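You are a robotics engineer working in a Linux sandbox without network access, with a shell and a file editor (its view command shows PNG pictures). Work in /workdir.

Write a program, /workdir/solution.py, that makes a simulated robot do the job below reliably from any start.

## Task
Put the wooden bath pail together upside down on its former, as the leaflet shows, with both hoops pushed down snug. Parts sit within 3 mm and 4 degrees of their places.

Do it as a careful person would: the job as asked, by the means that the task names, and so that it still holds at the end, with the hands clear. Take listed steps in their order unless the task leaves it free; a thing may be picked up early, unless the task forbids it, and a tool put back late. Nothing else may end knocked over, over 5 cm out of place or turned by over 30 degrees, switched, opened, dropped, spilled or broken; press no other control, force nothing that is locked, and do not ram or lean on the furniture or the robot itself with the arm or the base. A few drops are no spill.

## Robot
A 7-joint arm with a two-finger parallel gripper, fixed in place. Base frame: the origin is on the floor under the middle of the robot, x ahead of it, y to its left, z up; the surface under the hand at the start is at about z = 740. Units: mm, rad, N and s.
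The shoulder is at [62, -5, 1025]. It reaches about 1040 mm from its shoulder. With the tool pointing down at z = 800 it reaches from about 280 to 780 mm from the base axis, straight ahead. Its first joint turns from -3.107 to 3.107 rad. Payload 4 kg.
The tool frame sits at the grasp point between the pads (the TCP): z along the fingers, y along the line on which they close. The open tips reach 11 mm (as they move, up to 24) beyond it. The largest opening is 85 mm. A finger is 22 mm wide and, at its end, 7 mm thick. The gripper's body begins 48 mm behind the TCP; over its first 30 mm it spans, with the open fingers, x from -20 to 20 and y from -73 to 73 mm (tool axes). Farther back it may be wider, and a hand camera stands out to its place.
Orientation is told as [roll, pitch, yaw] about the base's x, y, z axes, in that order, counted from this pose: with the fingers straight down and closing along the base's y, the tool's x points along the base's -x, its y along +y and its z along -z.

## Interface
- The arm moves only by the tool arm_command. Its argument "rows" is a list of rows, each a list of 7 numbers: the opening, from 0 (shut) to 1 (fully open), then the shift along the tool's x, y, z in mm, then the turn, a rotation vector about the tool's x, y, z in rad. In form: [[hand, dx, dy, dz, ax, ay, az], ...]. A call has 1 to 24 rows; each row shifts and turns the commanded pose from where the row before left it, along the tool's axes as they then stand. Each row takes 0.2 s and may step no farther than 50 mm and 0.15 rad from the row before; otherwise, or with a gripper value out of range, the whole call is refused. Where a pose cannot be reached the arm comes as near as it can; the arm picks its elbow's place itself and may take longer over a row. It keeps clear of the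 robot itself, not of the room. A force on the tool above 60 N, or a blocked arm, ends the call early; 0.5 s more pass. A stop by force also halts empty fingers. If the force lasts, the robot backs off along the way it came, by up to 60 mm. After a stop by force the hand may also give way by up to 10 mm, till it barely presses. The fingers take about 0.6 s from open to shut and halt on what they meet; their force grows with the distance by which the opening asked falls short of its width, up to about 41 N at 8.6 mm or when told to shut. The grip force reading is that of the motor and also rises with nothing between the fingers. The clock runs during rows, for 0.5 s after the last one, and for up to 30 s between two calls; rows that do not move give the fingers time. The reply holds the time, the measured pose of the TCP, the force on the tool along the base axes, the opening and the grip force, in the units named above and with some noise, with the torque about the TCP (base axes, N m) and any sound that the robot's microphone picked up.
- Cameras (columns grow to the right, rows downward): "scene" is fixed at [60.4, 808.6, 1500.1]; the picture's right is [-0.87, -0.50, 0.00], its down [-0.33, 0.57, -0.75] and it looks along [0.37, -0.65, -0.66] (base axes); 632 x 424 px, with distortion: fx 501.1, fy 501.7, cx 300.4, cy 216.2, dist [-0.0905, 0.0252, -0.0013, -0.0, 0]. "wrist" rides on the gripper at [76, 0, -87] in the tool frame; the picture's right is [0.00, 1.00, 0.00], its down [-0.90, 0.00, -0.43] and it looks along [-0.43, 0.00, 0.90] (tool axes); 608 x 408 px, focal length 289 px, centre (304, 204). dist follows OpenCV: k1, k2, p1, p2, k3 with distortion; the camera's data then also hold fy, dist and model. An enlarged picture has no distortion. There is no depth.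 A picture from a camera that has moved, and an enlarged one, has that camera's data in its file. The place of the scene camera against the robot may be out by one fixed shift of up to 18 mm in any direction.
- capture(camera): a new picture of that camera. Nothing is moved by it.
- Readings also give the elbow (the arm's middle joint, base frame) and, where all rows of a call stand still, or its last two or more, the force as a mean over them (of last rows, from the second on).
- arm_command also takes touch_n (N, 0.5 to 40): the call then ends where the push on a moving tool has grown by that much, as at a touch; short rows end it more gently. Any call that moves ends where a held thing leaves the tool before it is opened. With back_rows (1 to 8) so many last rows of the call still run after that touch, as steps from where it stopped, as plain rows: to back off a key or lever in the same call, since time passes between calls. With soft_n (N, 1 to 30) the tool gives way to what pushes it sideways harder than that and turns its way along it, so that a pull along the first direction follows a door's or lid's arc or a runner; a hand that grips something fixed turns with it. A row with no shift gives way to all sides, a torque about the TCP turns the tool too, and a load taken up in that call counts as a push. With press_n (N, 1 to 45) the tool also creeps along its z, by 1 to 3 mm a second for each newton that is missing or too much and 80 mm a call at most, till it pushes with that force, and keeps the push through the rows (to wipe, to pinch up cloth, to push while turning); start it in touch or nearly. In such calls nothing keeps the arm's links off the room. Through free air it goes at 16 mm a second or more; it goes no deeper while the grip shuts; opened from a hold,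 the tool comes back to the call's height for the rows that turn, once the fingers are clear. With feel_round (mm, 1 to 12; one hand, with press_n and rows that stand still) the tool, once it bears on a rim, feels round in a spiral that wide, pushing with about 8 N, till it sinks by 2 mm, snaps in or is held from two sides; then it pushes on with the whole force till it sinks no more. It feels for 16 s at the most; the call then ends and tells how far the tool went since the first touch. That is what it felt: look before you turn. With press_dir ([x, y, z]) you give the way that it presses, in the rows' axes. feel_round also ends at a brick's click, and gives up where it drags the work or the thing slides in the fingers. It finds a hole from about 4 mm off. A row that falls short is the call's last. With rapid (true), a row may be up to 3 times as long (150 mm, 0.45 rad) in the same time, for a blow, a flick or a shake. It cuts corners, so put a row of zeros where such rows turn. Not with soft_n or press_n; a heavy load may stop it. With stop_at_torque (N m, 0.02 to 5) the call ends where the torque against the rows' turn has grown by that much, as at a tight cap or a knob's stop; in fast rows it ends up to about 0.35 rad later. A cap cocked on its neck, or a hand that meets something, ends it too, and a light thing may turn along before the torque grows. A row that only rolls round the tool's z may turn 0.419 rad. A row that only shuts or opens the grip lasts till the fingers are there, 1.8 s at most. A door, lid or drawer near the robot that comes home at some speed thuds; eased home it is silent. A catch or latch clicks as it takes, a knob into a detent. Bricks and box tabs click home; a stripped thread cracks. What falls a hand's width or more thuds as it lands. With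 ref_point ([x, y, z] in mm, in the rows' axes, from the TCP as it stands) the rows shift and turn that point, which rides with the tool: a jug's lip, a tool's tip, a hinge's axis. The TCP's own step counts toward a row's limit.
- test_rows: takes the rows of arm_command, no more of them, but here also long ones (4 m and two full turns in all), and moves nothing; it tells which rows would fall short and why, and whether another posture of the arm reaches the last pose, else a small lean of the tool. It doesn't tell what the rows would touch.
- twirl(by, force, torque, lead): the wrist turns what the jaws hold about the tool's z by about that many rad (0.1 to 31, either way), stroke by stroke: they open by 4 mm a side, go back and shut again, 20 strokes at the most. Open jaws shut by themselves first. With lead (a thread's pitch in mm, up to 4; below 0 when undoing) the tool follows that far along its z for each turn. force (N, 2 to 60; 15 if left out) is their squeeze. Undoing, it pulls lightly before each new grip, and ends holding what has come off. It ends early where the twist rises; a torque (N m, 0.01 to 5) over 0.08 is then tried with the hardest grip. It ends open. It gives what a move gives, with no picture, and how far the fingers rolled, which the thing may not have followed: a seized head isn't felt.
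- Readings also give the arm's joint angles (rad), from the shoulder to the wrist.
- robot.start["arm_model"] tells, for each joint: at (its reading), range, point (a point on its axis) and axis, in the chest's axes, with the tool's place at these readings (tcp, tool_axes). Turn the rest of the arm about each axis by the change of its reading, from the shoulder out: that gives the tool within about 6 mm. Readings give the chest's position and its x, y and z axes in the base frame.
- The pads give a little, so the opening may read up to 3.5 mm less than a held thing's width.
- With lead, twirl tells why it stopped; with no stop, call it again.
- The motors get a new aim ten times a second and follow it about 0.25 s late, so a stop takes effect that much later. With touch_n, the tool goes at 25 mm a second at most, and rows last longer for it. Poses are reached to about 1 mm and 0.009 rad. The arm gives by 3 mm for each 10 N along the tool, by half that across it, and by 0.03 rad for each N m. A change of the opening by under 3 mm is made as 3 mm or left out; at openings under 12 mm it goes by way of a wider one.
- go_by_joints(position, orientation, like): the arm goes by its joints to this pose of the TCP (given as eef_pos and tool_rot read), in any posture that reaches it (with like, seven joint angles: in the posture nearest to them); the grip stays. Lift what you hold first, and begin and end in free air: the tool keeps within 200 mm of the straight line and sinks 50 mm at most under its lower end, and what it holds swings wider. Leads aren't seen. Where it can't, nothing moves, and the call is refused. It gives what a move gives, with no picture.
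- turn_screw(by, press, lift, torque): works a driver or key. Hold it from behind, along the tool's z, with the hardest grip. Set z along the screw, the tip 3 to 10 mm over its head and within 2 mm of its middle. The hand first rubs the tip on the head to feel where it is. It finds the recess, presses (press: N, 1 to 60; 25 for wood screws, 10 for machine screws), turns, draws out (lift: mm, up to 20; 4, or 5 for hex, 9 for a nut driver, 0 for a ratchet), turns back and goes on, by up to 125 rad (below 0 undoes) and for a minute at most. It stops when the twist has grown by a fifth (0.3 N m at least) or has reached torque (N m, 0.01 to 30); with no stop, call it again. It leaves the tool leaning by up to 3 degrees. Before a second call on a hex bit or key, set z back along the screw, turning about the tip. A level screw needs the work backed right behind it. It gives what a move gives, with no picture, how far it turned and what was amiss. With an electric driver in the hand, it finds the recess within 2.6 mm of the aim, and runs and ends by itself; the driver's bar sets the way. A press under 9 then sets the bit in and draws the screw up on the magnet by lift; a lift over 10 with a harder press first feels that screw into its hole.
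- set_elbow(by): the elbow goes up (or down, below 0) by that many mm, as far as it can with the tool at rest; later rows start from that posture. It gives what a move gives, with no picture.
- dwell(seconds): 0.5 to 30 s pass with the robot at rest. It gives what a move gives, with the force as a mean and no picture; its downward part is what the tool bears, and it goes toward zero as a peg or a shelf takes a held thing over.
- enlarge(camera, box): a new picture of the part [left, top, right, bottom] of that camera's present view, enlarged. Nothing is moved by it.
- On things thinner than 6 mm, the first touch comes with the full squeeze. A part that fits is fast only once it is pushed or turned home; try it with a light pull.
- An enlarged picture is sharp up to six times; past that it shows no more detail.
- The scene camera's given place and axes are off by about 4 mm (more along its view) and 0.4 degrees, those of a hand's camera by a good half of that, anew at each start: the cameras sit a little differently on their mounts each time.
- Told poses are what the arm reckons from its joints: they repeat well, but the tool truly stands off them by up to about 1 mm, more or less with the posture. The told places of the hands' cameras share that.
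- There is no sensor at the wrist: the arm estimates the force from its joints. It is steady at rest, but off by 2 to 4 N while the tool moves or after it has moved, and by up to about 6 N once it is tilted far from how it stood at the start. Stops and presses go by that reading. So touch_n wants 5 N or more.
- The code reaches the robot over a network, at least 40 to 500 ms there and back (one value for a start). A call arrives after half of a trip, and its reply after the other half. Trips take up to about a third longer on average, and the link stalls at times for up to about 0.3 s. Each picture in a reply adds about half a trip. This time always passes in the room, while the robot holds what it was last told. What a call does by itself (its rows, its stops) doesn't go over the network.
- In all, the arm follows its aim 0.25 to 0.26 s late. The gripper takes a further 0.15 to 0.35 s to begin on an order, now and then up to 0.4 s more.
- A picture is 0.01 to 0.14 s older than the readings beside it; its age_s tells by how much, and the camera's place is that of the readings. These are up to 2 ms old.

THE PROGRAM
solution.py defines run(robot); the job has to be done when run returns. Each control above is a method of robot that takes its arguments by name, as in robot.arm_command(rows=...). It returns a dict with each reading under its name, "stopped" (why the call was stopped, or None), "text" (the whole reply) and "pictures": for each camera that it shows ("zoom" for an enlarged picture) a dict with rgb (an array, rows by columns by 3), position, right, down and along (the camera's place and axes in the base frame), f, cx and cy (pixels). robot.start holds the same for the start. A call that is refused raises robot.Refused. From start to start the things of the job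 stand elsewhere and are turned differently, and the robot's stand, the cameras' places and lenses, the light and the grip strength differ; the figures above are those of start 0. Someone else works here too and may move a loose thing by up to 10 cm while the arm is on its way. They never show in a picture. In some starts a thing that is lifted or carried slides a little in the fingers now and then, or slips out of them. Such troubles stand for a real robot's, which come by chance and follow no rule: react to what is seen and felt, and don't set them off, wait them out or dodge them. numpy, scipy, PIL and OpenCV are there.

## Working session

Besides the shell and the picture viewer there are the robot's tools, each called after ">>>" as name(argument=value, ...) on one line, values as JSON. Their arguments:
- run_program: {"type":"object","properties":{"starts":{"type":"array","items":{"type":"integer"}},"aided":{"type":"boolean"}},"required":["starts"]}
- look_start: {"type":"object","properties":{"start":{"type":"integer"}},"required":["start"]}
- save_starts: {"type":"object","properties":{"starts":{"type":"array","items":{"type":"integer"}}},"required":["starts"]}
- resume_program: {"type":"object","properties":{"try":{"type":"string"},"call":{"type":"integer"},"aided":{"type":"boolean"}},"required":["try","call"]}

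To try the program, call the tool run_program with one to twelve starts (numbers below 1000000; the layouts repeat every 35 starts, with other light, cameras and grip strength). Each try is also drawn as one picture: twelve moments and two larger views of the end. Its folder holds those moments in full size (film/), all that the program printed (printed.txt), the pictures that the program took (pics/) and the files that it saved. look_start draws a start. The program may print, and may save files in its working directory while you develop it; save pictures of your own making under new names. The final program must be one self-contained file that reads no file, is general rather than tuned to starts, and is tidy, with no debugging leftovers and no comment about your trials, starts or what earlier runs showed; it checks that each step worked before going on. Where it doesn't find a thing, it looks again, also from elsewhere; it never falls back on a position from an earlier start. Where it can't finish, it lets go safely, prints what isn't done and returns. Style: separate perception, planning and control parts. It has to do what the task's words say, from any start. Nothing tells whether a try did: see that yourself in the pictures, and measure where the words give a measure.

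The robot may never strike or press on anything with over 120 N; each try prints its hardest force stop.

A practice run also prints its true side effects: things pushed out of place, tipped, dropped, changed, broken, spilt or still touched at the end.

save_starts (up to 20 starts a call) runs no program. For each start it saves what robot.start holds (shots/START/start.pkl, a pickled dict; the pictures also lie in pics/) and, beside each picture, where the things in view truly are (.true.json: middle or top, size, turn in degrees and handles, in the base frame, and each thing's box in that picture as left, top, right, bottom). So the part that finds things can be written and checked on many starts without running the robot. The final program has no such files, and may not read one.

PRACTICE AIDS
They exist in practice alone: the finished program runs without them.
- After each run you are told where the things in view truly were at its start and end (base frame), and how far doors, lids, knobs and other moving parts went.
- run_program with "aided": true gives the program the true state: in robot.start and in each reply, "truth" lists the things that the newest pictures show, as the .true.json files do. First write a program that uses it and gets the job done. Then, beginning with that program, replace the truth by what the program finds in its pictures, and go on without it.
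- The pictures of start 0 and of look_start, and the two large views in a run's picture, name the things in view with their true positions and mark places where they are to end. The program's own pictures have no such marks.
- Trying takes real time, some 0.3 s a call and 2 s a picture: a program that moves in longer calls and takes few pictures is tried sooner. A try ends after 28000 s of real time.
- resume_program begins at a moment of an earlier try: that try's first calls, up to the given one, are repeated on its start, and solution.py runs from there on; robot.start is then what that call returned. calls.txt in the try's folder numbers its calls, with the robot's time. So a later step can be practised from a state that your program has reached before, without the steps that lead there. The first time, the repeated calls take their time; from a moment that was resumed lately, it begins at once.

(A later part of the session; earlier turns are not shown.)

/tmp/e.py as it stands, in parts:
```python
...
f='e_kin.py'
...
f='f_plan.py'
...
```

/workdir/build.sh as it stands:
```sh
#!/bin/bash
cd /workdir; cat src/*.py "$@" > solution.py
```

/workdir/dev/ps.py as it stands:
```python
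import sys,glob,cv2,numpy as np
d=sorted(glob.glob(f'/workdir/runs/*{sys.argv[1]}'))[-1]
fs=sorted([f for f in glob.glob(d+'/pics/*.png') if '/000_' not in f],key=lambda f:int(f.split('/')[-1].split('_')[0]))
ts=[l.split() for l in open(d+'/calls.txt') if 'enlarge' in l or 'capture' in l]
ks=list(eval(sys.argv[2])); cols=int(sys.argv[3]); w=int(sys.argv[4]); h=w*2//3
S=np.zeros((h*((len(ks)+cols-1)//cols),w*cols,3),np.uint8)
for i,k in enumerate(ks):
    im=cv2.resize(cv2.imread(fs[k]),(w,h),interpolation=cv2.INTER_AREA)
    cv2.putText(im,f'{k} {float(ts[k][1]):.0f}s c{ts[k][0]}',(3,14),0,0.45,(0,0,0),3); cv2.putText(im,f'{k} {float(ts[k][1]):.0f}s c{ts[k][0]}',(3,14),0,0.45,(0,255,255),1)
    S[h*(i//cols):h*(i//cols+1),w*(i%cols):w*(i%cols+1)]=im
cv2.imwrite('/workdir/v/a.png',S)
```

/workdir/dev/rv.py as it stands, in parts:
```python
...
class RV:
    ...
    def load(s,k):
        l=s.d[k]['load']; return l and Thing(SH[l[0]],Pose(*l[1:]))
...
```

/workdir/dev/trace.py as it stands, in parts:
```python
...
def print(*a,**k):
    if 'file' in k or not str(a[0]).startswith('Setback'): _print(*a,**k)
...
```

>>> run_program(starts=[1109,1110,1111,1112,1113,1114,1115,1116,1117,1118,1119,1120])

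```text
start 1109: the program ran to its end; ended at 759 s after 437 calls; force stops 0; side effects: none; picture: runs/061_start1109/film.png
truly, at the start (base frame, mm): pail former middle [531.0, 101.0, 789.0], turned -83.0 degrees; pail bottom middle [446.0, -143.0, 791.0], turned -90.0 degrees; pail stave middle [416.0, 533.0, 796.0], turned -178.0 degrees; pail stave middle [417.0, 470.0, 796.0], turned -178.0 degrees; pail stave middle [419.0, 407.0, 796.0], turned -178.0 degrees; pail stave middle [421.0, 344.0, 796.0], turned -178.0 degrees; pail stave middle [423.0, 281.0, 796.0], turned -178.0 degrees; pail stave middle [567.0, 537.0, 752.0], turned -107.0 degrees; pail stave middle [477.0, 472.0, 796.0], turned -178.0 degrees; pail stave middle [479.0, 409.0, 796.0], turned -178.0 degrees; pail stave middle [481.0, 346.0, 796.0], turned -178.0 degrees; pail stave middle [483.0, 283.0, 796.0], turned -178.0 degrees; thin copper hoop middle [644.0, 381.0, 752.0], turned -78.0 degrees; broad copper hoop middle [645.0, -244.0, 756.0], turned -99.0 degrees; stave rack middle [555.0, 411.0, 758.0], turned -88.0 degrees
truly, at the end (base frame, mm): pail former middle [531.0, 101.0, 789.0], turned -83.0 degrees; pail bottom middle [531.0, 101.0, 843.0], turned -80.0 degrees; pail stave middle [454.0, 83.0, 808.0], turned -167.0 degrees; pail stave middle [458.0, 132.0, 808.0], turned 157.0 degrees; pail stave middle [538.0, 179.0, 808.0], turned 85.0 degrees; pail stave middle [608.0, 119.0, 808.0], turned 13.0 degrees; pail stave middle [572.0, 34.0, 808.0], turned -59.0 degrees; pail stave middle [479.0, 42.0, 808.0], turned -131.0 degrees; pail stave middle [490.0, 169.0, 808.0], turned 121.0 degrees; pail stave middle [583.0, 161.0, 808.0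], turned 49.0 degrees; pail stave middle [604.0, 71.0, 808.0], turned -23.0 degrees; pail stave middle [524.0, 23.0, 808.0], turned -95.0 degrees; thin copper hoop middle [531.0, 101.0, 783.0], turned -109.0 degrees; broad copper hoop middle [531.0, 101.0, 832.0], turned -68.0 degrees; stave rack middle [555.0, 411.0, 758.0], turned -88.0 degrees; bath pail leaflet middle [938.0, 136.0, 873.0], turned -104.0 degrees
The pail is together.

start 1110: the program ran to its end; ended at 847 s after 439 calls; force stops 0; side effects: none; picture: runs/061_start1110/film.png
truly, at the start (base frame, mm): pail former middle [573.0, 57.0, 789.0], turned -90.0 degrees; pail bottom middle [512.0, -176.0, 791.0], turned -106.0 degrees; pail stave middle [439.0, 514.0, 790.0], turned 8.0 degrees; pail stave middle [434.0, 426.0, 796.0], turned -178.0 degrees; pail stave middle [436.0, 363.0, 796.0], turned -178.0 degrees; pail stave middle [438.0, 300.0, 796.0], turned -178.0 degrees; pail stave middle [440.0, 237.0, 796.0], turned -178.0 degrees; pail stave middle [567.0, 513.0, 752.0], turned -98.0 degrees; pail stave middle [494.0, 428.0, 796.0], turned -178.0 degrees; pail stave middle [496.0, 365.0, 796.0], turned -178.0 degrees; pail stave middle [498.0, 302.0, 796.0], turned -178.0 degrees; pail stave middle [500.0, 239.0, 796.0], turned -178.0 degrees; thin copper hoop middle [674.0, 316.0, 752.0], turned 23.0 degrees; broad copper hoop middle [655.0, -225.0, 756.0], turned 96.0 degrees; stave rack middle [572.0, 367.0, 758.0], turned -88.0 degrees
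truly, at the end (base frame, mm): pail former middle [573.0, 57.0, 789.0], turned -90.0 degrees; pail bottom middle [573.0, 57.0, 843.0], turned -97.0 degrees; pail stave middle [498.0, 33.0, 808.0], turned -163.0 degrees; pail stave middle [498.0, 82.0, 808.0], turned 161.0 degrees; pail stave middle [573.0, 136.0, 808.0], turned 90.0 degrees; pail stave middle [648.0, 81.0, 808.0], turned 18.0 degrees; pail stave middle [619.0, -7.0, 808.0], turned -54.0 degrees; pail stave middle [526.0, -7.0, 808.0], turned -126.0 degrees; pail stave middle [527.0, 121.0, 808.0], turned 126.0 degrees; pail stave middle [619.0, 121.0, 808.0], turned 54.0 degrees; pail stave middle [648.0, 32.0, 808.0], turned -18.0 degrees; pail stave middle [573.0, -22.0, 808.0], turned -90.0 degrees; thin copper hoop middle [573.0, 57.0, 784.0], turned 2.0 degrees; broad copper hoop middle [573.0, 57.0, 832.0], turned 138.0 degrees; hoop board middle [582.0, -246.0, 763.0], turned -105.0 degrees; bath pail leaflet middle [941.0, 101.0, 873.0], turned -81.0 degrees
The pail is together.

start 1111: the program ran to its end; ended at 1380 s after 690 calls; force stops 0; side effects: none; picture: runs/061_start1111/film.png
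truly, at the start (base frame, mm): pail former middle [618.0, 117.0, 789.0], turned -91.0 degrees; pail bottom middle [510.0, -125.0, 791.0], turned -89.0 degrees; pail stave middle [577.0, 558.0, 752.0], turned -70.0 degrees; pail stave middle [503.0, 499.0, 794.0], turned 176.0 degrees; pail stave middle [463.0, 407.0, 796.0], turned 179.0 degrees; pail stave middle [462.0, 344.0, 796.0], turned 179.0 degrees; pail stave middle [651.0, 485.0, 752.0], turned -162.0 degrees; pail stave middle [527.0, 532.0, 796.0], turned 179.0 degrees; pail stave middle [525.0, 469.0, 796.0], turned 179.0 degrees; pail stave middle [523.0, 406.0, 796.0], turned 179.0 degrees; pail stave middle [522.0, 343.0, 796.0], turned 179.0 degrees; pail stave middle [521.0, 280.0, 796.0], turned 179.0 degrees; thin copper hoop middle [664.0, 363.0, 752.0], turned -91.0 degrees; broad copper hoop middle [697.0, -140.0, 756.0], turned -167.0 degrees; stave rack middle [599.0, 405.0, 758.0], turned -91.0 degrees
truly, at the end (base frame, mm): pail former middle [620.0, 118.0, 789.0], turned -91.0 degrees; pail bottom middle [620.0, 118.0, 843.0], turned -78.0 degrees; pail stave middle [574.0, 182.0, 808.0], turned 125.0 degrees; pail stave middle [544.0, 95.0, 808.0], turned -163.0 degrees; pail stave middle [667.0, 181.0, 808.0], turned 53.0 degrees; pail stave middle [694.0, 92.0, 808.0], turned -19.0 degrees; pail stave middle [621.0, 197.0, 808.0], turned 88.0 degrees; pail stave middle [572.0, 55.0, 808.0], turned -127.0 degrees; pail stave middle [545.0, 143.0, 808.0], turned 161.0 degrees; pail stave middle [695.0, 141.0, 809.0], turned 17.0 degrees; pail stave middle [665.0, 53.0, 808.0], turned -55.0 degrees; pail stave middle [618.0, 39.0, 808.0], turned -91.0 degrees; thin copper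 hoop middle [620.0, 118.0, 784.0], turned -103.0 degrees; broad copper hoop middle [620.0, 118.0, 831.0], turned -178.0 degrees; hoop board middle [596.0, -169.0, 763.0], turned -89.0 degrees; stave rack middle [604.0, 400.0, 758.0], turned -92.0 degrees
Setback with the stave: something is in the way
Setback with the stave: something is in the way
Setback with the stave: something is in the way
Setback with the stave: something is in the way
The pail is together.

start 1112: the program ran to its end; ended at 1035 s after 484 calls; force stops 0; side effects: none; picture: runs/061_start1112/film.png
truly, at the start (base frame, mm): pail former middle [671.0, -39.0, 789.0], turned -87.0 degrees; pail bottom middle [568.0, -288.0, 791.0], turned -88.0 degrees; pail stave middle [519.0, 386.0, 796.0], turned 180.0 degrees; pail stave middle [519.0, 323.0, 796.0], turned 180.0 degrees; pail stave middle [519.0, 260.0, 796.0], turned 180.0 degrees; pail stave middle [519.0, 197.0, 796.0], turned 180.0 degrees; pail stave middle [519.0, 134.0, 796.0], turned 180.0 degrees; pail stave middle [668.0, 310.0, 762.0], turned -168.0 degrees; pail stave middle [579.0, 323.0, 796.0], turned 180.0 degrees; pail stave middle [579.0, 260.0, 796.0], turned 180.0 degrees; pail stave middle [579.0, 197.0, 796.0], turned 180.0 degrees; pail stave middle [579.0, 134.0, 796.0], turned 180.0 degrees; thin copper hoop middle [765.0, 330.0, 752.0], turned -3.0 degrees; broad copper hoop middle [756.0, -386.0, 756.0], turned -169.0 degrees; hoop board middle [655.0, -331.0, 763.0], turned -88.0 degrees
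truly, at the end (base frame, mm): pail former middle [671.0, -39.0, 789.0], turned -87.0 degrees; pail bottom middle [672.0, -39.0, 843.0], turned -68.0 degrees; pail stave middle [598.0, -67.0, 808.0], turned -159.0 degrees; pail stave middle [595.0, -18.0, 808.0], turned 165.0 degrees; pail stave middle [668.0, 40.0, 808.0], turned 93.0 degrees; pail stave middle [745.0, -11.0, 808.0], turned 21.0 degrees; pail stave middle [721.0, -100.0, 808.0], turned -51.0 degrees; pail stave middle [628.0, -105.0, 808.0], turned -124.0 degrees; pail stave middle [622.0, 23.0, 808.0], turned 128.0 degrees; pail stave middle [715.0, 27.0, 808.0], turned 57.0 degrees; pail stave middle [748.0, -59.0, 808.0], turned -15.0 degrees; pail stave middle [675.0, -118.0, 808.0], turned -87.0 degrees; thin copper hoop middle [671.0, -39.0, 785.0], turned 26.0 degrees; broad copper hoop middle [671.0, -39.0, 832.0], turned 148.0 degrees; stave rack middle [655.0, 260.0, 758.0], turned -90.0 degrees; hoop board middle [655.0, -331.0, 763.0], turned -88.0 degrees
The pail is together.

start 1113: the program ran to its end; ended at 765 s after 443 calls; force stops 0; side effects: none; picture: runs/061_start1113/film.png
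truly, at the start (base frame, mm): pail former middle [581.0, 2.0, 789.0], turned -94.0 degrees; pail bottom middle [519.0, -249.0, 791.0], turned -89.0 degrees; pail stave middle [455.0, 424.0, 796.0], turned -175.0 degrees; pail stave middle [593.0, 449.0, 752.0], turned 88.0 degrees; pail stave middle [465.0, 298.0, 796.0], turned -175.0 degrees; pail stave middle [471.0, 235.0, 796.0], turned -175.0 degrees; pail stave middle [476.0, 172.0, 796.0], turned -175.0 degrees; pail stave middle [515.0, 429.0, 796.0], turned -175.0 degrees; pail stave middle [520.0, 366.0, 796.0], turned -175.0 degrees; pail stave middle [525.0, 303.0, 796.0], turned -175.0 degrees; pail stave middle [530.0, 240.0, 796.0], turned -175.0 degrees; pail stave middle [536.0, 178.0, 796.0], turned -175.0 degrees; thin copper hoop middle [719.0, 338.0, 752.0], turned -74.0 degrees; broad copper hoop middle [699.0, -363.0, 756.0], turned -134.0 degrees; hoop board middle [605.0, -292.0, 763.0], turned -89.0 degrees
truly, at the end (base frame, mm): pail former middle [581.0, 2.0, 789.0], turned -94.0 degrees; pail bottom middle [581.0, 2.0, 843.0], turned -79.0 degrees; pail stave middle [504.0, -16.0, 808.0], turned -167.0 degrees; pail stave middle [529.0, -58.0, 808.0], turned -131.0 degrees; pail stave middle [588.0, 80.0, 808.0], turned 85.0 degrees; pail stave middle [657.0, 20.0, 808.0], turned 14.0 degrees; pail stave middle [622.0, -66.0, 808.0], turned -59.0 degrees; pail stave middle [508.0, 33.0, 808.0], turned 157.0 degrees; pail stave middle [540.0, 69.0, 808.0], turned 121.0 degrees; pail stave middle [632.0, 61.0, 808.0], turned 49.0 degrees; pail stave middle [653.0, -29.0, 808.0], turned -23.0 degrees; pail stave middle [575.0, -77.0, 808.0], turned -94.0 degrees; thin copper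 hoop middle [581.0, 2.0, 783.0], turned -142.0 degrees; broad copper hoop middle [581.0, 2.0, 832.0], turned -34.0 degrees; stave rack middle [601.0, 309.0, 758.0], turned -85.0 degrees; hoop board middle [605.0, -292.0, 763.0], turned -89.0 degrees
Setback with the stave: the stave slipped out of the fingers
The pail is together.

start 1114: the program ran to its end; ended at 1304 s after 610 calls; force stops 0; side effects: none; picture: runs/061_start1114/film.png
truly, at the start (base frame, mm): pail former middle [570.0, 165.0, 789.0], turned -90.0 degrees; pail bottom middle [457.0, -103.0, 791.0], turned -94.0 degrees; pail stave middle [524.0, 613.0, 752.0], turned -79.0 degrees; pail stave middle [405.0, 535.0, 796.0], turned -179.0 degrees; pail stave middle [406.0, 472.0, 796.0], turned -179.0 degrees; pail stave middle [611.0, 410.0, 762.0], turned 35.0 degrees; pail stave middle [408.0, 346.0, 796.0], turned -179.0 degrees; pail stave middle [464.0, 599.0, 796.0], turned -179.0 degrees; pail stave middle [527.0, 525.0, 757.0], turned 62.0 degrees; pail stave middle [466.0, 473.0, 796.0], turned -179.0 degrees; pail stave middle [467.0, 410.0, 796.0], turned -179.0 degrees; pail stave middle [513.0, 345.0, 752.0], turned 85.0 degrees; thin copper hoop middle [676.0, 439.0, 752.0], turned 90.0 degrees; broad copper hoop middle [681.0, -131.0, 756.0], turned 97.0 degrees; hoop board middle [539.0, -153.0, 763.0], turned -94.0 degrees
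truly, at the end (base frame, mm): pail former middle [570.0, 165.0, 789.0], turned -90.0 degrees; pail bottom middle [570.0, 165.0, 843.0], turned -85.0 degrees; pail stave middle [495.0, 142.0, 808.0], turned -163.0 degrees; pail stave middle [617.0, 228.0, 808.0], turned 54.0 degrees; pail stave middle [645.0, 189.0, 808.0], turned 18.0 degrees; pail stave middle [524.0, 229.0, 808.0], turned 125.0 degrees; pail stave middle [570.0, 86.0, 808.0], turned -90.0 degrees; pail stave middle [571.0, 244.0, 808.0], turned 89.0 degrees; pail stave middle [495.0, 190.0, 808.0], turned 161.0 degrees; pail stave middle [645.0, 140.0, 808.0], turned -18.0 degrees; pail stave middle [616.0, 101.0, 808.0], turned -54.0 degrees; pail stave middle [523.0, 102.0, 808.0], turned -126.0 degrees; thin copper hoop middle [570.0, 165.0, 784.0], turned 20.0 degrees; broad copper hoop middle [570.0, 165.0, 832.0], turned 127.0 degrees; hoop board middle [539.0, -153.0, 763.0], turned -94.0 degrees; stave rack middle [542.0, 474.0, 758.0], turned -89.0 degrees
The pail is together.

start 1115: the program ran to its end; ended at 804 s after 417 calls; force stops 0; side effects: none; picture: runs/061_start1115/film.png
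truly, at the start (base frame, mm): pail former middle [670.0, -53.0, 789.0], turned -92.0 degrees; pail bottom middle [616.0, -322.0, 791.0], turned -88.0 degrees; pail stave middle [520.0, 403.0, 796.0], turned 177.0 degrees; pail stave middle [517.0, 340.0, 796.0], turned 177.0 degrees; pail stave middle [514.0, 277.0, 796.0], turned 177.0 degrees; pail stave middle [512.0, 214.0, 796.0], turned 177.0 degrees; pail stave middle [509.0, 151.0, 796.0], turned 177.0 degrees; pail stave middle [580.0, 400.0, 796.0], turned 177.0 degrees; pail stave middle [577.0, 337.0, 796.0], turned 177.0 degrees; pail stave middle [653.0, 386.0, 752.0], turned 33.0 degrees; pail stave middle [571.0, 211.0, 796.0], turned 177.0 degrees; pail stave middle [569.0, 148.0, 796.0], turned 177.0 degrees; thin copper hoop middle [714.0, 228.0, 752.0], turned -93.0 degrees; broad copper hoop middle [745.0, -341.0, 756.0], turned -63.0 degrees
truly, at the end (base frame, mm): pail former middle [670.0, -53.0, 789.0], turned -92.0 degrees; pail bottom middle [670.0, -53.0, 843.0], turned -60.0 degrees; pail stave middle [594.0, -74.0, 808.0], turned -165.0 degrees; pail stave middle [627.0, 12.0, 808.0], turned 124.0 degrees; pail stave middle [719.0, 8.0, 808.0], turned 52.0 degrees; pail stave middle [746.0, -33.0, 808.0], turned 15.0 degrees; pail stave middle [714.0, -119.0, 808.0], turned -57.0 degrees; pail stave middle [596.0, -26.0, 808.0], turned 159.0 degrees; pail stave middle [674.0, 25.0, 808.0], turned 87.0 degrees; pail stave middle [621.0, -115.0, 808.0], turned -129.0 degrees; pail stave middle [744.0, -81.0, 808.0], turned -21.0 degrees; pail stave middle [667.0, -132.0, 808.0], turned -93.0 degrees; thin copper hoop middle [670.0, -53.0, 783.0], turned -133.0 degrees; broad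 copper hoop middle [670.0, -53.0, 832.0], turned -64.0 degrees; stave rack middle [650.0, 271.0, 758.0], turned -93.0 degrees; hoop board middle [702.0, -364.0, 763.0], turned -88.0 degrees
The pail is together.

start 1116: the program ran to its end; ended at 776 s after 420 calls; force stops 0; side effects: none; picture: runs/061_start1116/film.png
truly, at the start (base frame, mm): pail former middle [618.0, -46.0, 789.0], turned -87.0 degrees; pail bottom middle [570.0, -282.0, 791.0], turned -89.0 degrees; pail stave middle [671.0, 373.0, 752.0], turned 106.0 degrees; pail stave middle [519.0, 323.0, 796.0], turned 180.0 degrees; pail stave middle [519.0, 260.0, 796.0], turned 180.0 degrees; pail stave middle [519.0, 197.0, 796.0], turned 180.0 degrees; pail stave middle [519.0, 134.0, 796.0], turned 180.0 degrees; pail stave middle [579.0, 386.0, 796.0], turned 180.0 degrees; pail stave middle [579.0, 323.0, 796.0], turned 180.0 degrees; pail stave middle [579.0, 260.0, 796.0], turned 180.0 degrees; pail stave middle [579.0, 197.0, 796.0], turned 180.0 degrees; pail stave middle [579.0, 134.0, 796.0], turned 180.0 degrees; thin copper hoop middle [771.0, 211.0, 752.0], turned 146.0 degrees; broad copper hoop middle [589.0, -411.0, 756.0], turned 171.0 degrees; stave rack middle [655.0, 260.0, 758.0], turned -90.0 degrees
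truly, at the end (base frame, mm): pail former middle [618.0, -46.0, 789.0], turned -87.0 degrees; pail bottom middle [618.0, -47.0, 843.0], turned -69.0 degrees; pail stave middle [575.0, -112.0, 808.0], turned -124.0 degrees; pail stave middle [543.0, -25.0, 808.0], turned 164.0 degrees; pail stave middle [616.0, 32.0, 808.0], turned 92.0 degrees; pail stave middle [693.0, -20.0, 808.0], turned 20.0 degrees; pail stave middle [667.0, -109.0, 808.0], turned -52.0 degrees; pail stave middle [544.0, -73.0, 808.0], turned -160.0 degrees; pail stave middle [570.0, 16.0, 808.0], turned 128.0 degrees; pail stave middle [663.0, 19.0, 808.0], turned 56.0 degrees; pail stave middle [694.0, -68.0, 808.0], turned -16.0 degrees; pail stave middle [621.0, -125.0, 808.0], turned -88.0 degrees; thin copper hoop middle [618.0, -46.0, 784.0], turned -175.0 degrees; broad copper hoop middle [618.0, -46.0, 832.0], turned -98.0 degrees; hoop board middle [656.0, -325.0, 763.0], turned -89.0 degrees; stave rack middle [655.0, 260.0, 758.0], turned -90.0 degrees
The pail is together.

start 1117: the program ran to its end; ended at 871 s after 483 calls; force stops 0; side effects: none; picture: runs/061_start1117/film.png
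truly, at the start (base frame, mm): pail former middle [550.0, -46.0, 789.0], turned -91.0 degrees; pail bottom middle [492.0, -272.0, 791.0], turned -95.0 degrees; pail stave middle [417.0, 384.0, 796.0], turned -180.0 degrees; pail stave middle [417.0, 321.0, 796.0], turned -180.0 degrees; pail stave middle [417.0, 258.0, 796.0], turned -180.0 degrees; pail stave middle [417.0, 195.0, 796.0], turned -180.0 degrees; pail stave middle [417.0, 132.0, 796.0], turned -180.0 degrees; pail stave middle [477.0, 384.0, 796.0], turned -180.0 degrees; pail stave middle [477.0, 321.0, 796.0], turned -180.0 degrees; pail stave middle [477.0, 258.0, 796.0], turned -180.0 degrees; pail stave middle [562.0, 351.0, 752.0], turned 98.0 degrees; pail stave middle [477.0, 132.0, 796.0], turned -180.0 degrees; thin copper hoop middle [619.0, 218.0, 752.0], turned -90.0 degrees; broad copper hoop middle [663.0, -382.0, 756.0], turned -16.0 degrees; stave rack middle [553.0, 258.0, 758.0], turned -90.0 degrees
truly, at the end (base frame, mm): pail former middle [550.0, -46.0, 789.0], turned -91.0 degrees; pail bottom middle [550.0, -46.0, 843.0], turned -86.0 degrees; pail stave middle [476.0, -21.0, 808.0], turned 161.0 degrees; pail stave middle [552.0, 32.0, 808.0], turned 89.0 degrees; pail stave middle [626.0, -24.0, 808.0], turned 16.0 degrees; pail stave middle [475.0, -69.0, 808.0], turned -163.0 degrees; pail stave middle [595.0, -111.0, 808.0], turned -55.0 degrees; pail stave middle [506.0, 18.0, 808.0], turned 125.0 degrees; pail stave middle [598.0, 16.0, 808.0], turned 52.0 degrees; pail stave middle [625.0, -73.0, 808.0], turned -20.0 degrees; pail stave middle [503.0, -109.0, 808.0], turned -127.0 degrees; pail stave middle [549.0, -125.0, 808.0], turned -91.0 degrees; thin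 copper hoop middle [551.0, -46.0, 784.0], turned -104.0 degrees; broad copper hoop middle [550.0, -46.0, 832.0], turned 113.0 degrees; hoop board middle [572.0, -324.0, 763.0], turned -95.0 degrees; stave rack middle [553.0, 258.0, 758.0], turned -90.0 degrees
Setback with the staves: the stave slipped out of the fingers
The pail is together.

start 1118: the program ran to its end; ended at 1123 s after 611 calls; force stops 0; side effects: none; picture: runs/061_start1118/film.png
truly, at the start (base frame, mm): pail former middle [480.0, 3.0, 789.0], turned -95.0 degrees; pail bottom middle [408.0, -234.0, 791.0], turned -91.0 degrees; pail stave middle [383.0, 444.0, 796.0], turned -178.0 degrees; pail stave middle [385.0, 381.0, 796.0], turned -178.0 degrees; pail stave middle [387.0, 318.0, 796.0], turned -178.0 degrees; pail stave middle [389.0, 256.0, 796.0], turned -178.0 degrees; pail stave middle [587.0, 417.0, 752.0], turned 152.0 degrees; pail stave middle [512.0, 348.0, 761.0], turned 134.0 degrees; pail stave middle [517.0, 394.0, 766.0], turned 105.0 degrees; pail stave middle [447.0, 320.0, 796.0], turned -178.0 degrees; pail stave middle [449.0, 257.0, 796.0], turned -178.0 degrees; pail stave middle [451.0, 195.0, 796.0], turned -178.0 degrees; thin copper hoop middle [590.0, 285.0, 752.0], turned -88.0 degrees; broad copper hoop middle [628.0, -306.0, 756.0], turned -80.0 degrees; stave rack middle [523.0, 323.0, 758.0], turned -88.0 degrees; bath pail leaflet middle [893.0, 46.0, 873.0], turned -100.0 degrees
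truly, at the end (base frame, mm): pail former middle [480.0, 3.0, 789.0], turned -95.0 degrees; pail bottom middle [480.0, 3.0, 843.0], turned -81.0 degrees; pail stave middle [440.0, 71.0, 808.0], turned 121.0 degrees; pail stave middle [487.0, 81.0, 808.0], turned 85.0 degrees; pail stave middle [532.0, 62.0, 808.0], turned 49.0 degrees; pail stave middle [552.0, -28.0, 809.0], turned -23.0 degrees; pail stave middle [428.0, -57.0, 808.0], turned -131.0 degrees; pail stave middle [408.0, 34.0, 808.0], turned 157.0 degrees; pail stave middle [403.0, -15.0, 808.0], turned -167.0 degrees; pail stave middle [557.0, 20.0, 808.0], turned 13.0 degrees; pail stave middle [521.0, -65.0, 808.0], turned -59.0 degrees; pail stave middle [473.0, -76.0, 808.0], turned -95.0 degrees; thin copper hoop middle [480.0, 3.0, 784.0], turned -98.0 degrees; broad copper hoop middle [480.0, 3.0, 831.0], turned -21.0 degrees; stave rack middle [523.0, 323.0, 758.0], turned -88.0 degrees; hoop board middle [492.0, -280.0, 763.0], turned -91.0 degrees
Setback with the stave: the stave is not seen in the fingers
The pail is together.

start 1119: the program ran to its end; ended at 835 s after 448 calls; force stops 0; side effects: none; picture: runs/061_start1119/film.png
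truly, at the start (base frame, mm): pail former middle [487.0, 107.0, 789.0], turned -96.0 degrees; pail bottom middle [403.0, -136.0, 791.0], turned -89.0 degrees; pail stave middle [369.0, 536.0, 796.0], turned 180.0 degrees; pail stave middle [369.0, 473.0, 796.0], turned 180.0 degrees; pail stave middle [509.0, 552.0, 752.0], turned -47.0 degrees; pail stave middle [369.0, 347.0, 796.0], turned 180.0 degrees; pail stave middle [369.0, 284.0, 796.0], turned 180.0 degrees; pail stave middle [429.0, 536.0, 796.0], turned 180.0 degrees; pail stave middle [429.0, 473.0, 796.0], turned 180.0 degrees; pail stave middle [429.0, 410.0, 796.0], turned 180.0 degrees; pail stave middle [429.0, 347.0, 796.0], turned 180.0 degrees; pail stave middle [429.0, 284.0, 796.0], turned 180.0 degrees; thin copper hoop middle [613.0, 382.0, 752.0], turned -122.0 degrees; broad copper hoop middle [568.0, -254.0, 756.0], turned -162.0 degrees; stave rack middle [505.0, 410.0, 758.0], turned -90.0 degrees
truly, at the end (base frame, mm): pail former middle [487.0, 107.0, 789.0], turned -96.0 degrees; pail bottom middle [488.0, 106.0, 843.0], turned -90.0 degrees; pail stave middle [410.0, 91.0, 808.0], turned -169.0 degrees; pail stave middle [449.0, 175.0, 808.0], turned 120.0 degrees; pail stave middle [434.0, 49.0, 808.0], turned -133.0 degrees; pail stave middle [565.0, 123.0, 808.0], turned 12.0 degrees; pail stave middle [527.0, 38.0, 808.0], turned -60.0 degrees; pail stave middle [416.0, 140.0, 808.0], turned 155.0 degrees; pail stave middle [496.0, 185.0, 808.0], turned 83.0 degrees; pail stave middle [541.0, 165.0, 808.0], turned 48.0 degrees; pail stave middle [559.0, 74.0, 808.0], turned -24.0 degrees; pail stave middle [479.0, 28.0, 808.0], turned -96.0 degrees; thin copper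 hoop middle [487.0, 107.0, 783.0], turned 177.0 degrees; broad copper hoop middle [487.0, 107.0, 832.0], turned -53.0 degrees; hoop board middle [489.0, -180.0, 763.0], turned -89.0 degrees; stave rack middle [505.0, 410.0, 758.0], turned -90.0 degrees
The pail is together.

start 1120: the program ran to its end; ended at 804 s after 416 calls; force stops 0; side effects: none; picture: runs/061_start1120/film.png
truly, at the start (base frame, mm): pail former middle [470.0, 60.0, 789.0], turned -96.0 degrees; pail bottom middle [429.0, -194.0, 791.0], turned -91.0 degrees; pail stave middle [371.0, 489.0, 796.0], turned -173.0 degrees; pail stave middle [378.0, 427.0, 796.0], turned -173.0 degrees; pail stave middle [386.0, 364.0, 796.0], turned -173.0 degrees; pail stave middle [393.0, 301.0, 796.0], turned -173.0 degrees; pail stave middle [400.0, 239.0, 796.0], turned -173.0 degrees; pail stave middle [430.0, 496.0, 796.0], turned -173.0 degrees; pail stave middle [438.0, 434.0, 796.0], turned -173.0 degrees; pail stave middle [490.0, 470.0, 752.0], turned 112.0 degrees; pail stave middle [453.0, 309.0, 796.0], turned -173.0 degrees; pail stave middle [460.0, 246.0, 796.0], turned -173.0 degrees; thin copper hoop middle [591.0, 348.0, 752.0], turned -83.0 degrees; broad copper hoop middle [610.0, -287.0, 756.0], turned -158.0 degrees; hoop board middle [513.0, -240.0, 763.0], turned -91.0 degrees
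truly, at the end (base frame, mm): pail former middle [470.0, 60.0, 789.0], turned -96.0 degrees; pail bottom middle [471.0, 60.0, 843.0], turned -91.0 degrees; pail stave middle [398.0, 28.0, 808.0], turned -156.0 degrees; pail stave middle [418.0, 119.0, 808.0], turned 132.0 degrees; pail stave middle [511.0, 128.0, 808.0], turned 59.0 degrees; pail stave middle [543.0, 91.0, 808.0], turned 23.0 degrees; pail stave middle [523.0, 1.0, 808.0], turned -48.0 degrees; pail stave middle [393.0, 77.0, 808.0], turned 167.0 degrees; pail stave middle [463.0, 139.0, 808.0], turned 95.0 degrees; pail stave middle [431.0, -8.0, 808.0], turned -120.0 degrees; pail stave middle [547.0, 43.0, 808.0], turned -13.0 degrees; pail stave middle [478.0, -18.0, 808.0], turned -85.0 degrees; thin copper hoop middle [470.0, 60.0, 783.0], turned -53.0 degrees; broad copper hoop middle [470.0, 60.0, 832.0], turned -97.0 degrees; hoop board middle [513.0, -240.0, 763.0], turned -91.0 degrees; bath pail leaflet middle [838.0, 72.0, 873.0], turned -87.0 degrees
The pail is together.
```

```bash
cd /workdir && cmp solution.py runs/061_start1120/solution.py && echo same && python - <<'E'
import glob,cv2,numpy as np
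S=np.zeros((2*170,6*255,3),np.uint8)
for i,d in enumerate(sorted(glob.glob('/workdir/runs/061_*'))):
    fs=sorted([f for f in glob.glob(d+'/pics/*.png')],key=lambda f:int(f.split('/')[-1].split('_')[0]))
    im=cv2.resize(cv2.imread(fs[-1]),(255,170),interpolation=cv2.INTER_AREA)
    cv2.putText(im,d[-4:],(3,14),0,0.5,(0,0,0),3);cv2.putText(im,d[-4:],(3,14),0,0.5,(0,255,255),1)
    S[170*(i//6):170*(i//6+1),255*(i%6):255*(i%6+1)]=im
cv2.imwrite('/workdir/v/b.png',S)
for s in ('1111','1118'):
    L=[l.split() for l in open(f'/workdir/runs/061_start{s}/calls.txt')]
    k=0;n=0;o=[]
    for l in L:
        if l[3] in('enlarge','capture'):
            o.append((f'[{k}]' if k%10==0 else '')+(str(n) if n<10 else '+')); k+=1; n=0
        elif l[3]=='arm_command': n+=1
    print(s,''.join(o))
E
```

```text
same
1111 [0]1111111111[10]1111111806[20]1114111508[30]1160811608[40]1111160811[50]6081111156[60]1115811150[70]8111116611[80]1681115081[90]1508111115[100]08115067+1[110]1111111111[120]1150681111[130]1111111111[140]5081150811[150]1115611158[160]1115081111[170]1111150621[180]+111111506[190]11+11
1118 [0]1111111111[10]1111111806[20]1114111608[30]1160811608[40]1112160811[50]6081150811[60]5081111152[70]6111111111[80]1111581115[90]0811111581[100]1160811111[110]5711152611[120]1561115811[130]1608111111[140]1111111121[150]1111111506[160]21+2111215[170]010611+11
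```

View /workdir/v/b.png

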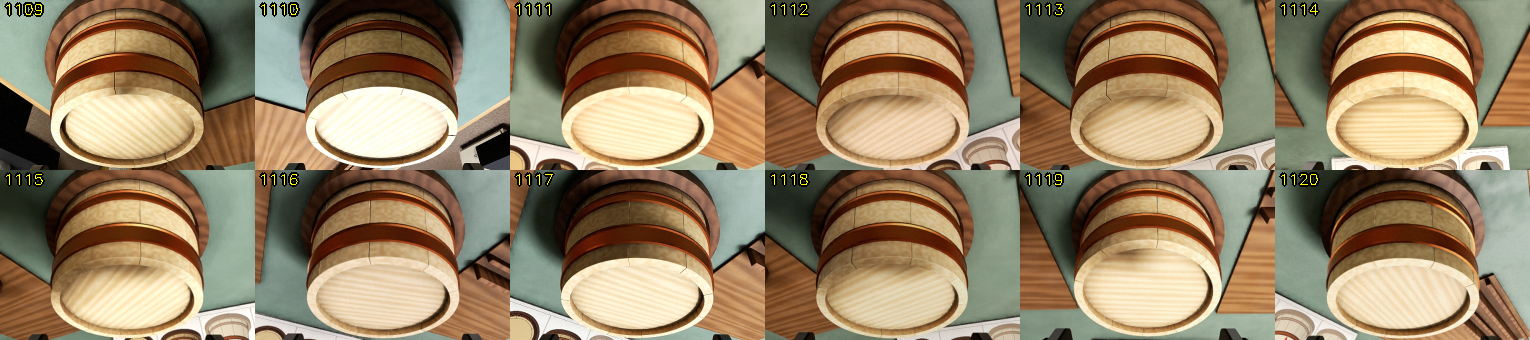

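```bash
cd /workdir && python dev/ps.py 061_start1118 "[66,67,68,69,70,71,72,76]" 8 195 && cp v/a.png v/c.png && python dev/ps.py 061_start1111 "[103,104,105,106,107,108,109,113,114,117,120,121,122,123,124,125]" 8 195 && python -c "
import cv2,numpy as np
cv2.imwrite('v/a.png',np.vstack([cv2.imread('v/a.png'),cv2.imread('v/c.png')]))"
```

```text
(no output)
```

View /workdir/v/a.png

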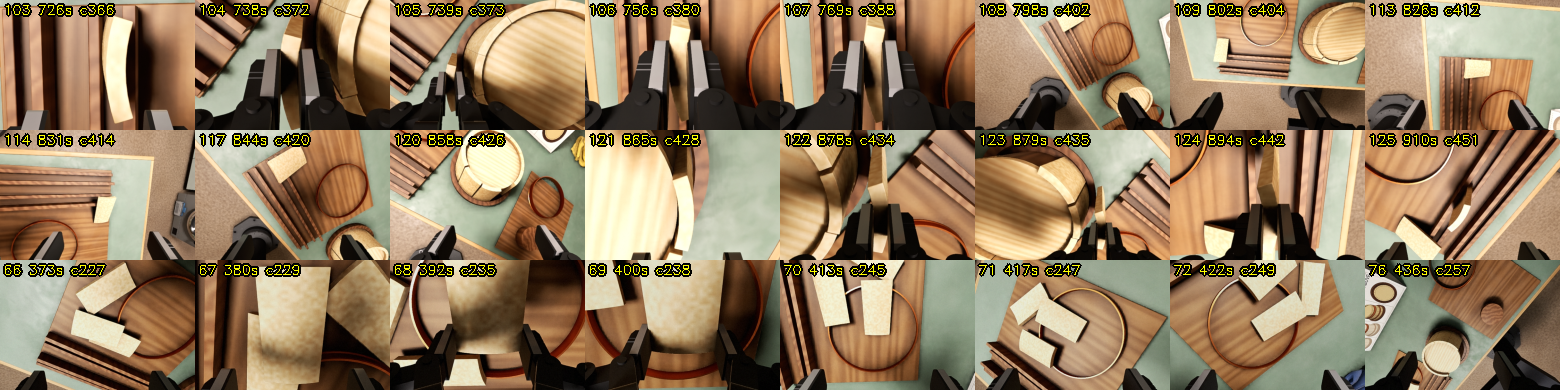

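```bash
cd /workdir && cp solution.py /tmp/clean_v13.py && sed -n 364,392p runs/061_start1111/calls.txt | awk '{printf "%s:%s%s ", $1,$2, ($4=="arm_command"?"":substr($4,1,1))}'; python dev/ps.py 061_start1111 "[103,104,105]" 3 500; python - <<'E'
import glob,json,numpy as np
d='/workdir/runs/061_start1111'
fs=sorted([f for f in glob.glob(d+'/pics/*.png') if '/000_' not in f],key=lambda f:int(f.split('/')[-1].split('_')[0]))
for k in (98,99,103,104,106,107):
    j=json.load(open(fs[k][:-4]+'.json'))
    r,dn,a=[np.array(j[x]) for x in ('right','down','along')]
    y=r; z=-0.43*dn+0.90*a; x=-0.9*dn-0.43*a
    print(k,(np.array(j['position'])-76*x+87*z).round(1),z.round(3),x.round(2))
E
cat > solution.py <<'E'
def run(robot):
    s = robot.start
    print(s["t"], s["stopped"], s["eef_pos"], s["contact_force"], s["grip_width"])
    r = robot.capture(camera="wrist")
    print([(x["centre"], x["tilt"], x["yaw"]) for x in r.get("truth", []) if "stave" in x["name"] and x["centre"][2] > 812])
E
```

```text
364:721.6e 365:726.0 366:726.3e 367:727.8 368:729.6 369:731.5 370:734.2 371:738.2 372:738.4e 373:739.0e 374:741.1 375:745.1 376:746.7 377:748.1 378:750.2 379:755.3 380:755.6e 381:757.9 382:759.0 383:761.0 384:762.1 385:763.7 386:766.0 387:768.9 388:769.2e 389:771.5 390:772.8 391:774.7 392:775.9 98 [523.5 492.8 919.3] [-0.094  0.022 -0.993] [0.2  0.98 0.  ]
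99 [554.7 201.9 899.3] [-0.046  0.055 -0.995] [ 0.8  0.6 -0. ]
103 [545.5 507.4 920.9] [-0.132  0.314 -0.938] [0.1  0.95 0.3 ]
104 [552.  199.  898.8] [ 0.216  0.236 -0.945] [0.79 0.53 0.31]
106 [522.4 407.3 916.1] [-0.046  0.345 -0.935] [0.09 0.93 0.34]
107 [522.4 427.  916. ] [-0.05   0.34  -0.936] [0.09 0.94 0.33]
```

View /workdir/v/a.png

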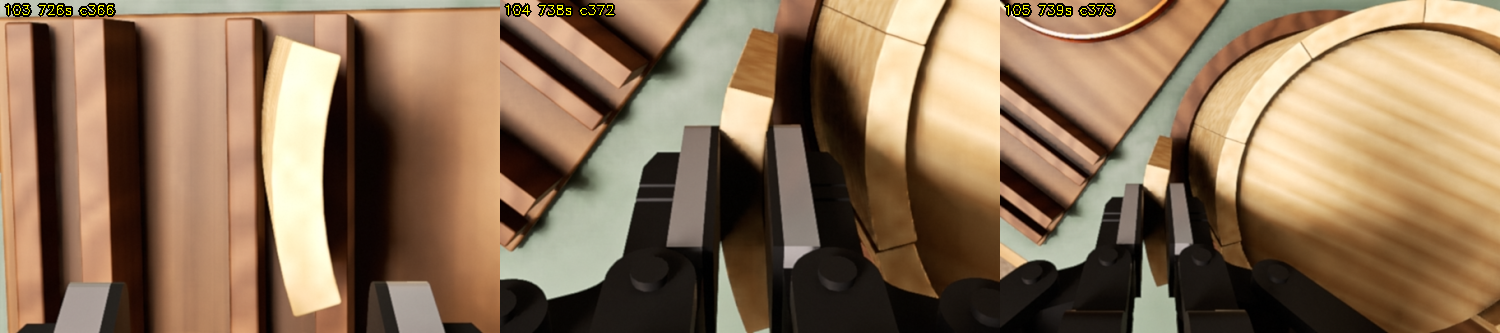

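>>> resume_program(try="061_start1111", call=374, aided=true)

```text
start 1111: the program ran to its end; ended at 742 s after 1 calls; force stops 0; side effects: pail stave5 is still touched; picture: runs/062_start1111/film.png
truly, at the start (base frame, mm): pail former middle [618.0, 117.0, 789.0], turned -91.0 degrees; pail bottom middle [510.0, -125.0, 791.0], turned -89.0 degrees; pail stave middle [577.0, 558.0, 752.0], turned -70.0 degrees; pail stave middle [503.0, 499.0, 794.0], turned 176.0 degrees; pail stave middle [463.0, 407.0, 796.0], turned 179.0 degrees; pail stave middle [462.0, 344.0, 796.0], turned 179.0 degrees; pail stave middle [651.0, 485.0, 752.0], turned -162.0 degrees; pail stave middle [527.0, 532.0, 796.0], turned 179.0 degrees; pail stave middle [525.0, 469.0, 796.0], turned 179.0 degrees; pail stave middle [523.0, 406.0, 796.0], turned 179.0 degrees; pail stave middle [522.0, 343.0, 796.0], turned 179.0 degrees; pail stave middle [521.0, 280.0, 796.0], turned 179.0 degrees; thin copper hoop middle [664.0, 363.0, 752.0], turned -91.0 degrees; broad copper hoop middle [697.0, -140.0, 756.0], turned -167.0 degrees; stave rack middle [599.0, 405.0, 758.0], turned -91.0 degrees
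truly, at the end (base frame, mm): pail former middle [618.0, 117.0, 789.0], turned -91.0 degrees; pail bottom middle [617.0, 117.0, 843.0], turned -78.0 degrees; pail stave middle [573.0, 182.0, 808.0], turned 125.0 degrees; pail stave middle [542.0, 95.0, 808.0], turned -163.0 degrees; pail stave middle [666.0, 180.0, 808.0], turned 53.0 degrees; pail stave middle [692.0, 91.0, 808.0], turned -19.0 degrees; pail stave middle [619.0, 196.0, 808.0], turned 89.0 degrees; pail stave middle [556.0, 203.0, 836.0], turned 128.0 degrees; pail stave middle [543.0, 144.0, 808.0], turned 161.0 degrees; pail stave middle [693.0, 140.0, 808.0], turned 17.0 degrees; pail stave middle [616.0, 38.0, 808.0], turned -90.0 degrees; thin copper hoop middle [668.0, 357.0, 752.0], turned -92.0 degrees; broad copper hoop middle [698.0, -140.0, 756.0], turned -167.0 degrees; stave rack middle [604.0, 400.0, 758.0], turned -92.0 degrees; hoop board middle [596.0, -169.0, 763.0], turned -89.0 degrees; bath pail leaflet middle [989.0, 138.0, 873.0], turned -89.0 degrees
741.1 None [555.4, 201.2, 901.9] [0.6, -1.1, 1.2] 9.9
[([556.0, 203.0, 836.0], 5, 128.0)]
```

```bash
cd /workdir && ./build.sh && cmp solution.py /tmp/clean_v13.py && echo restored
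```

```text
restored
```

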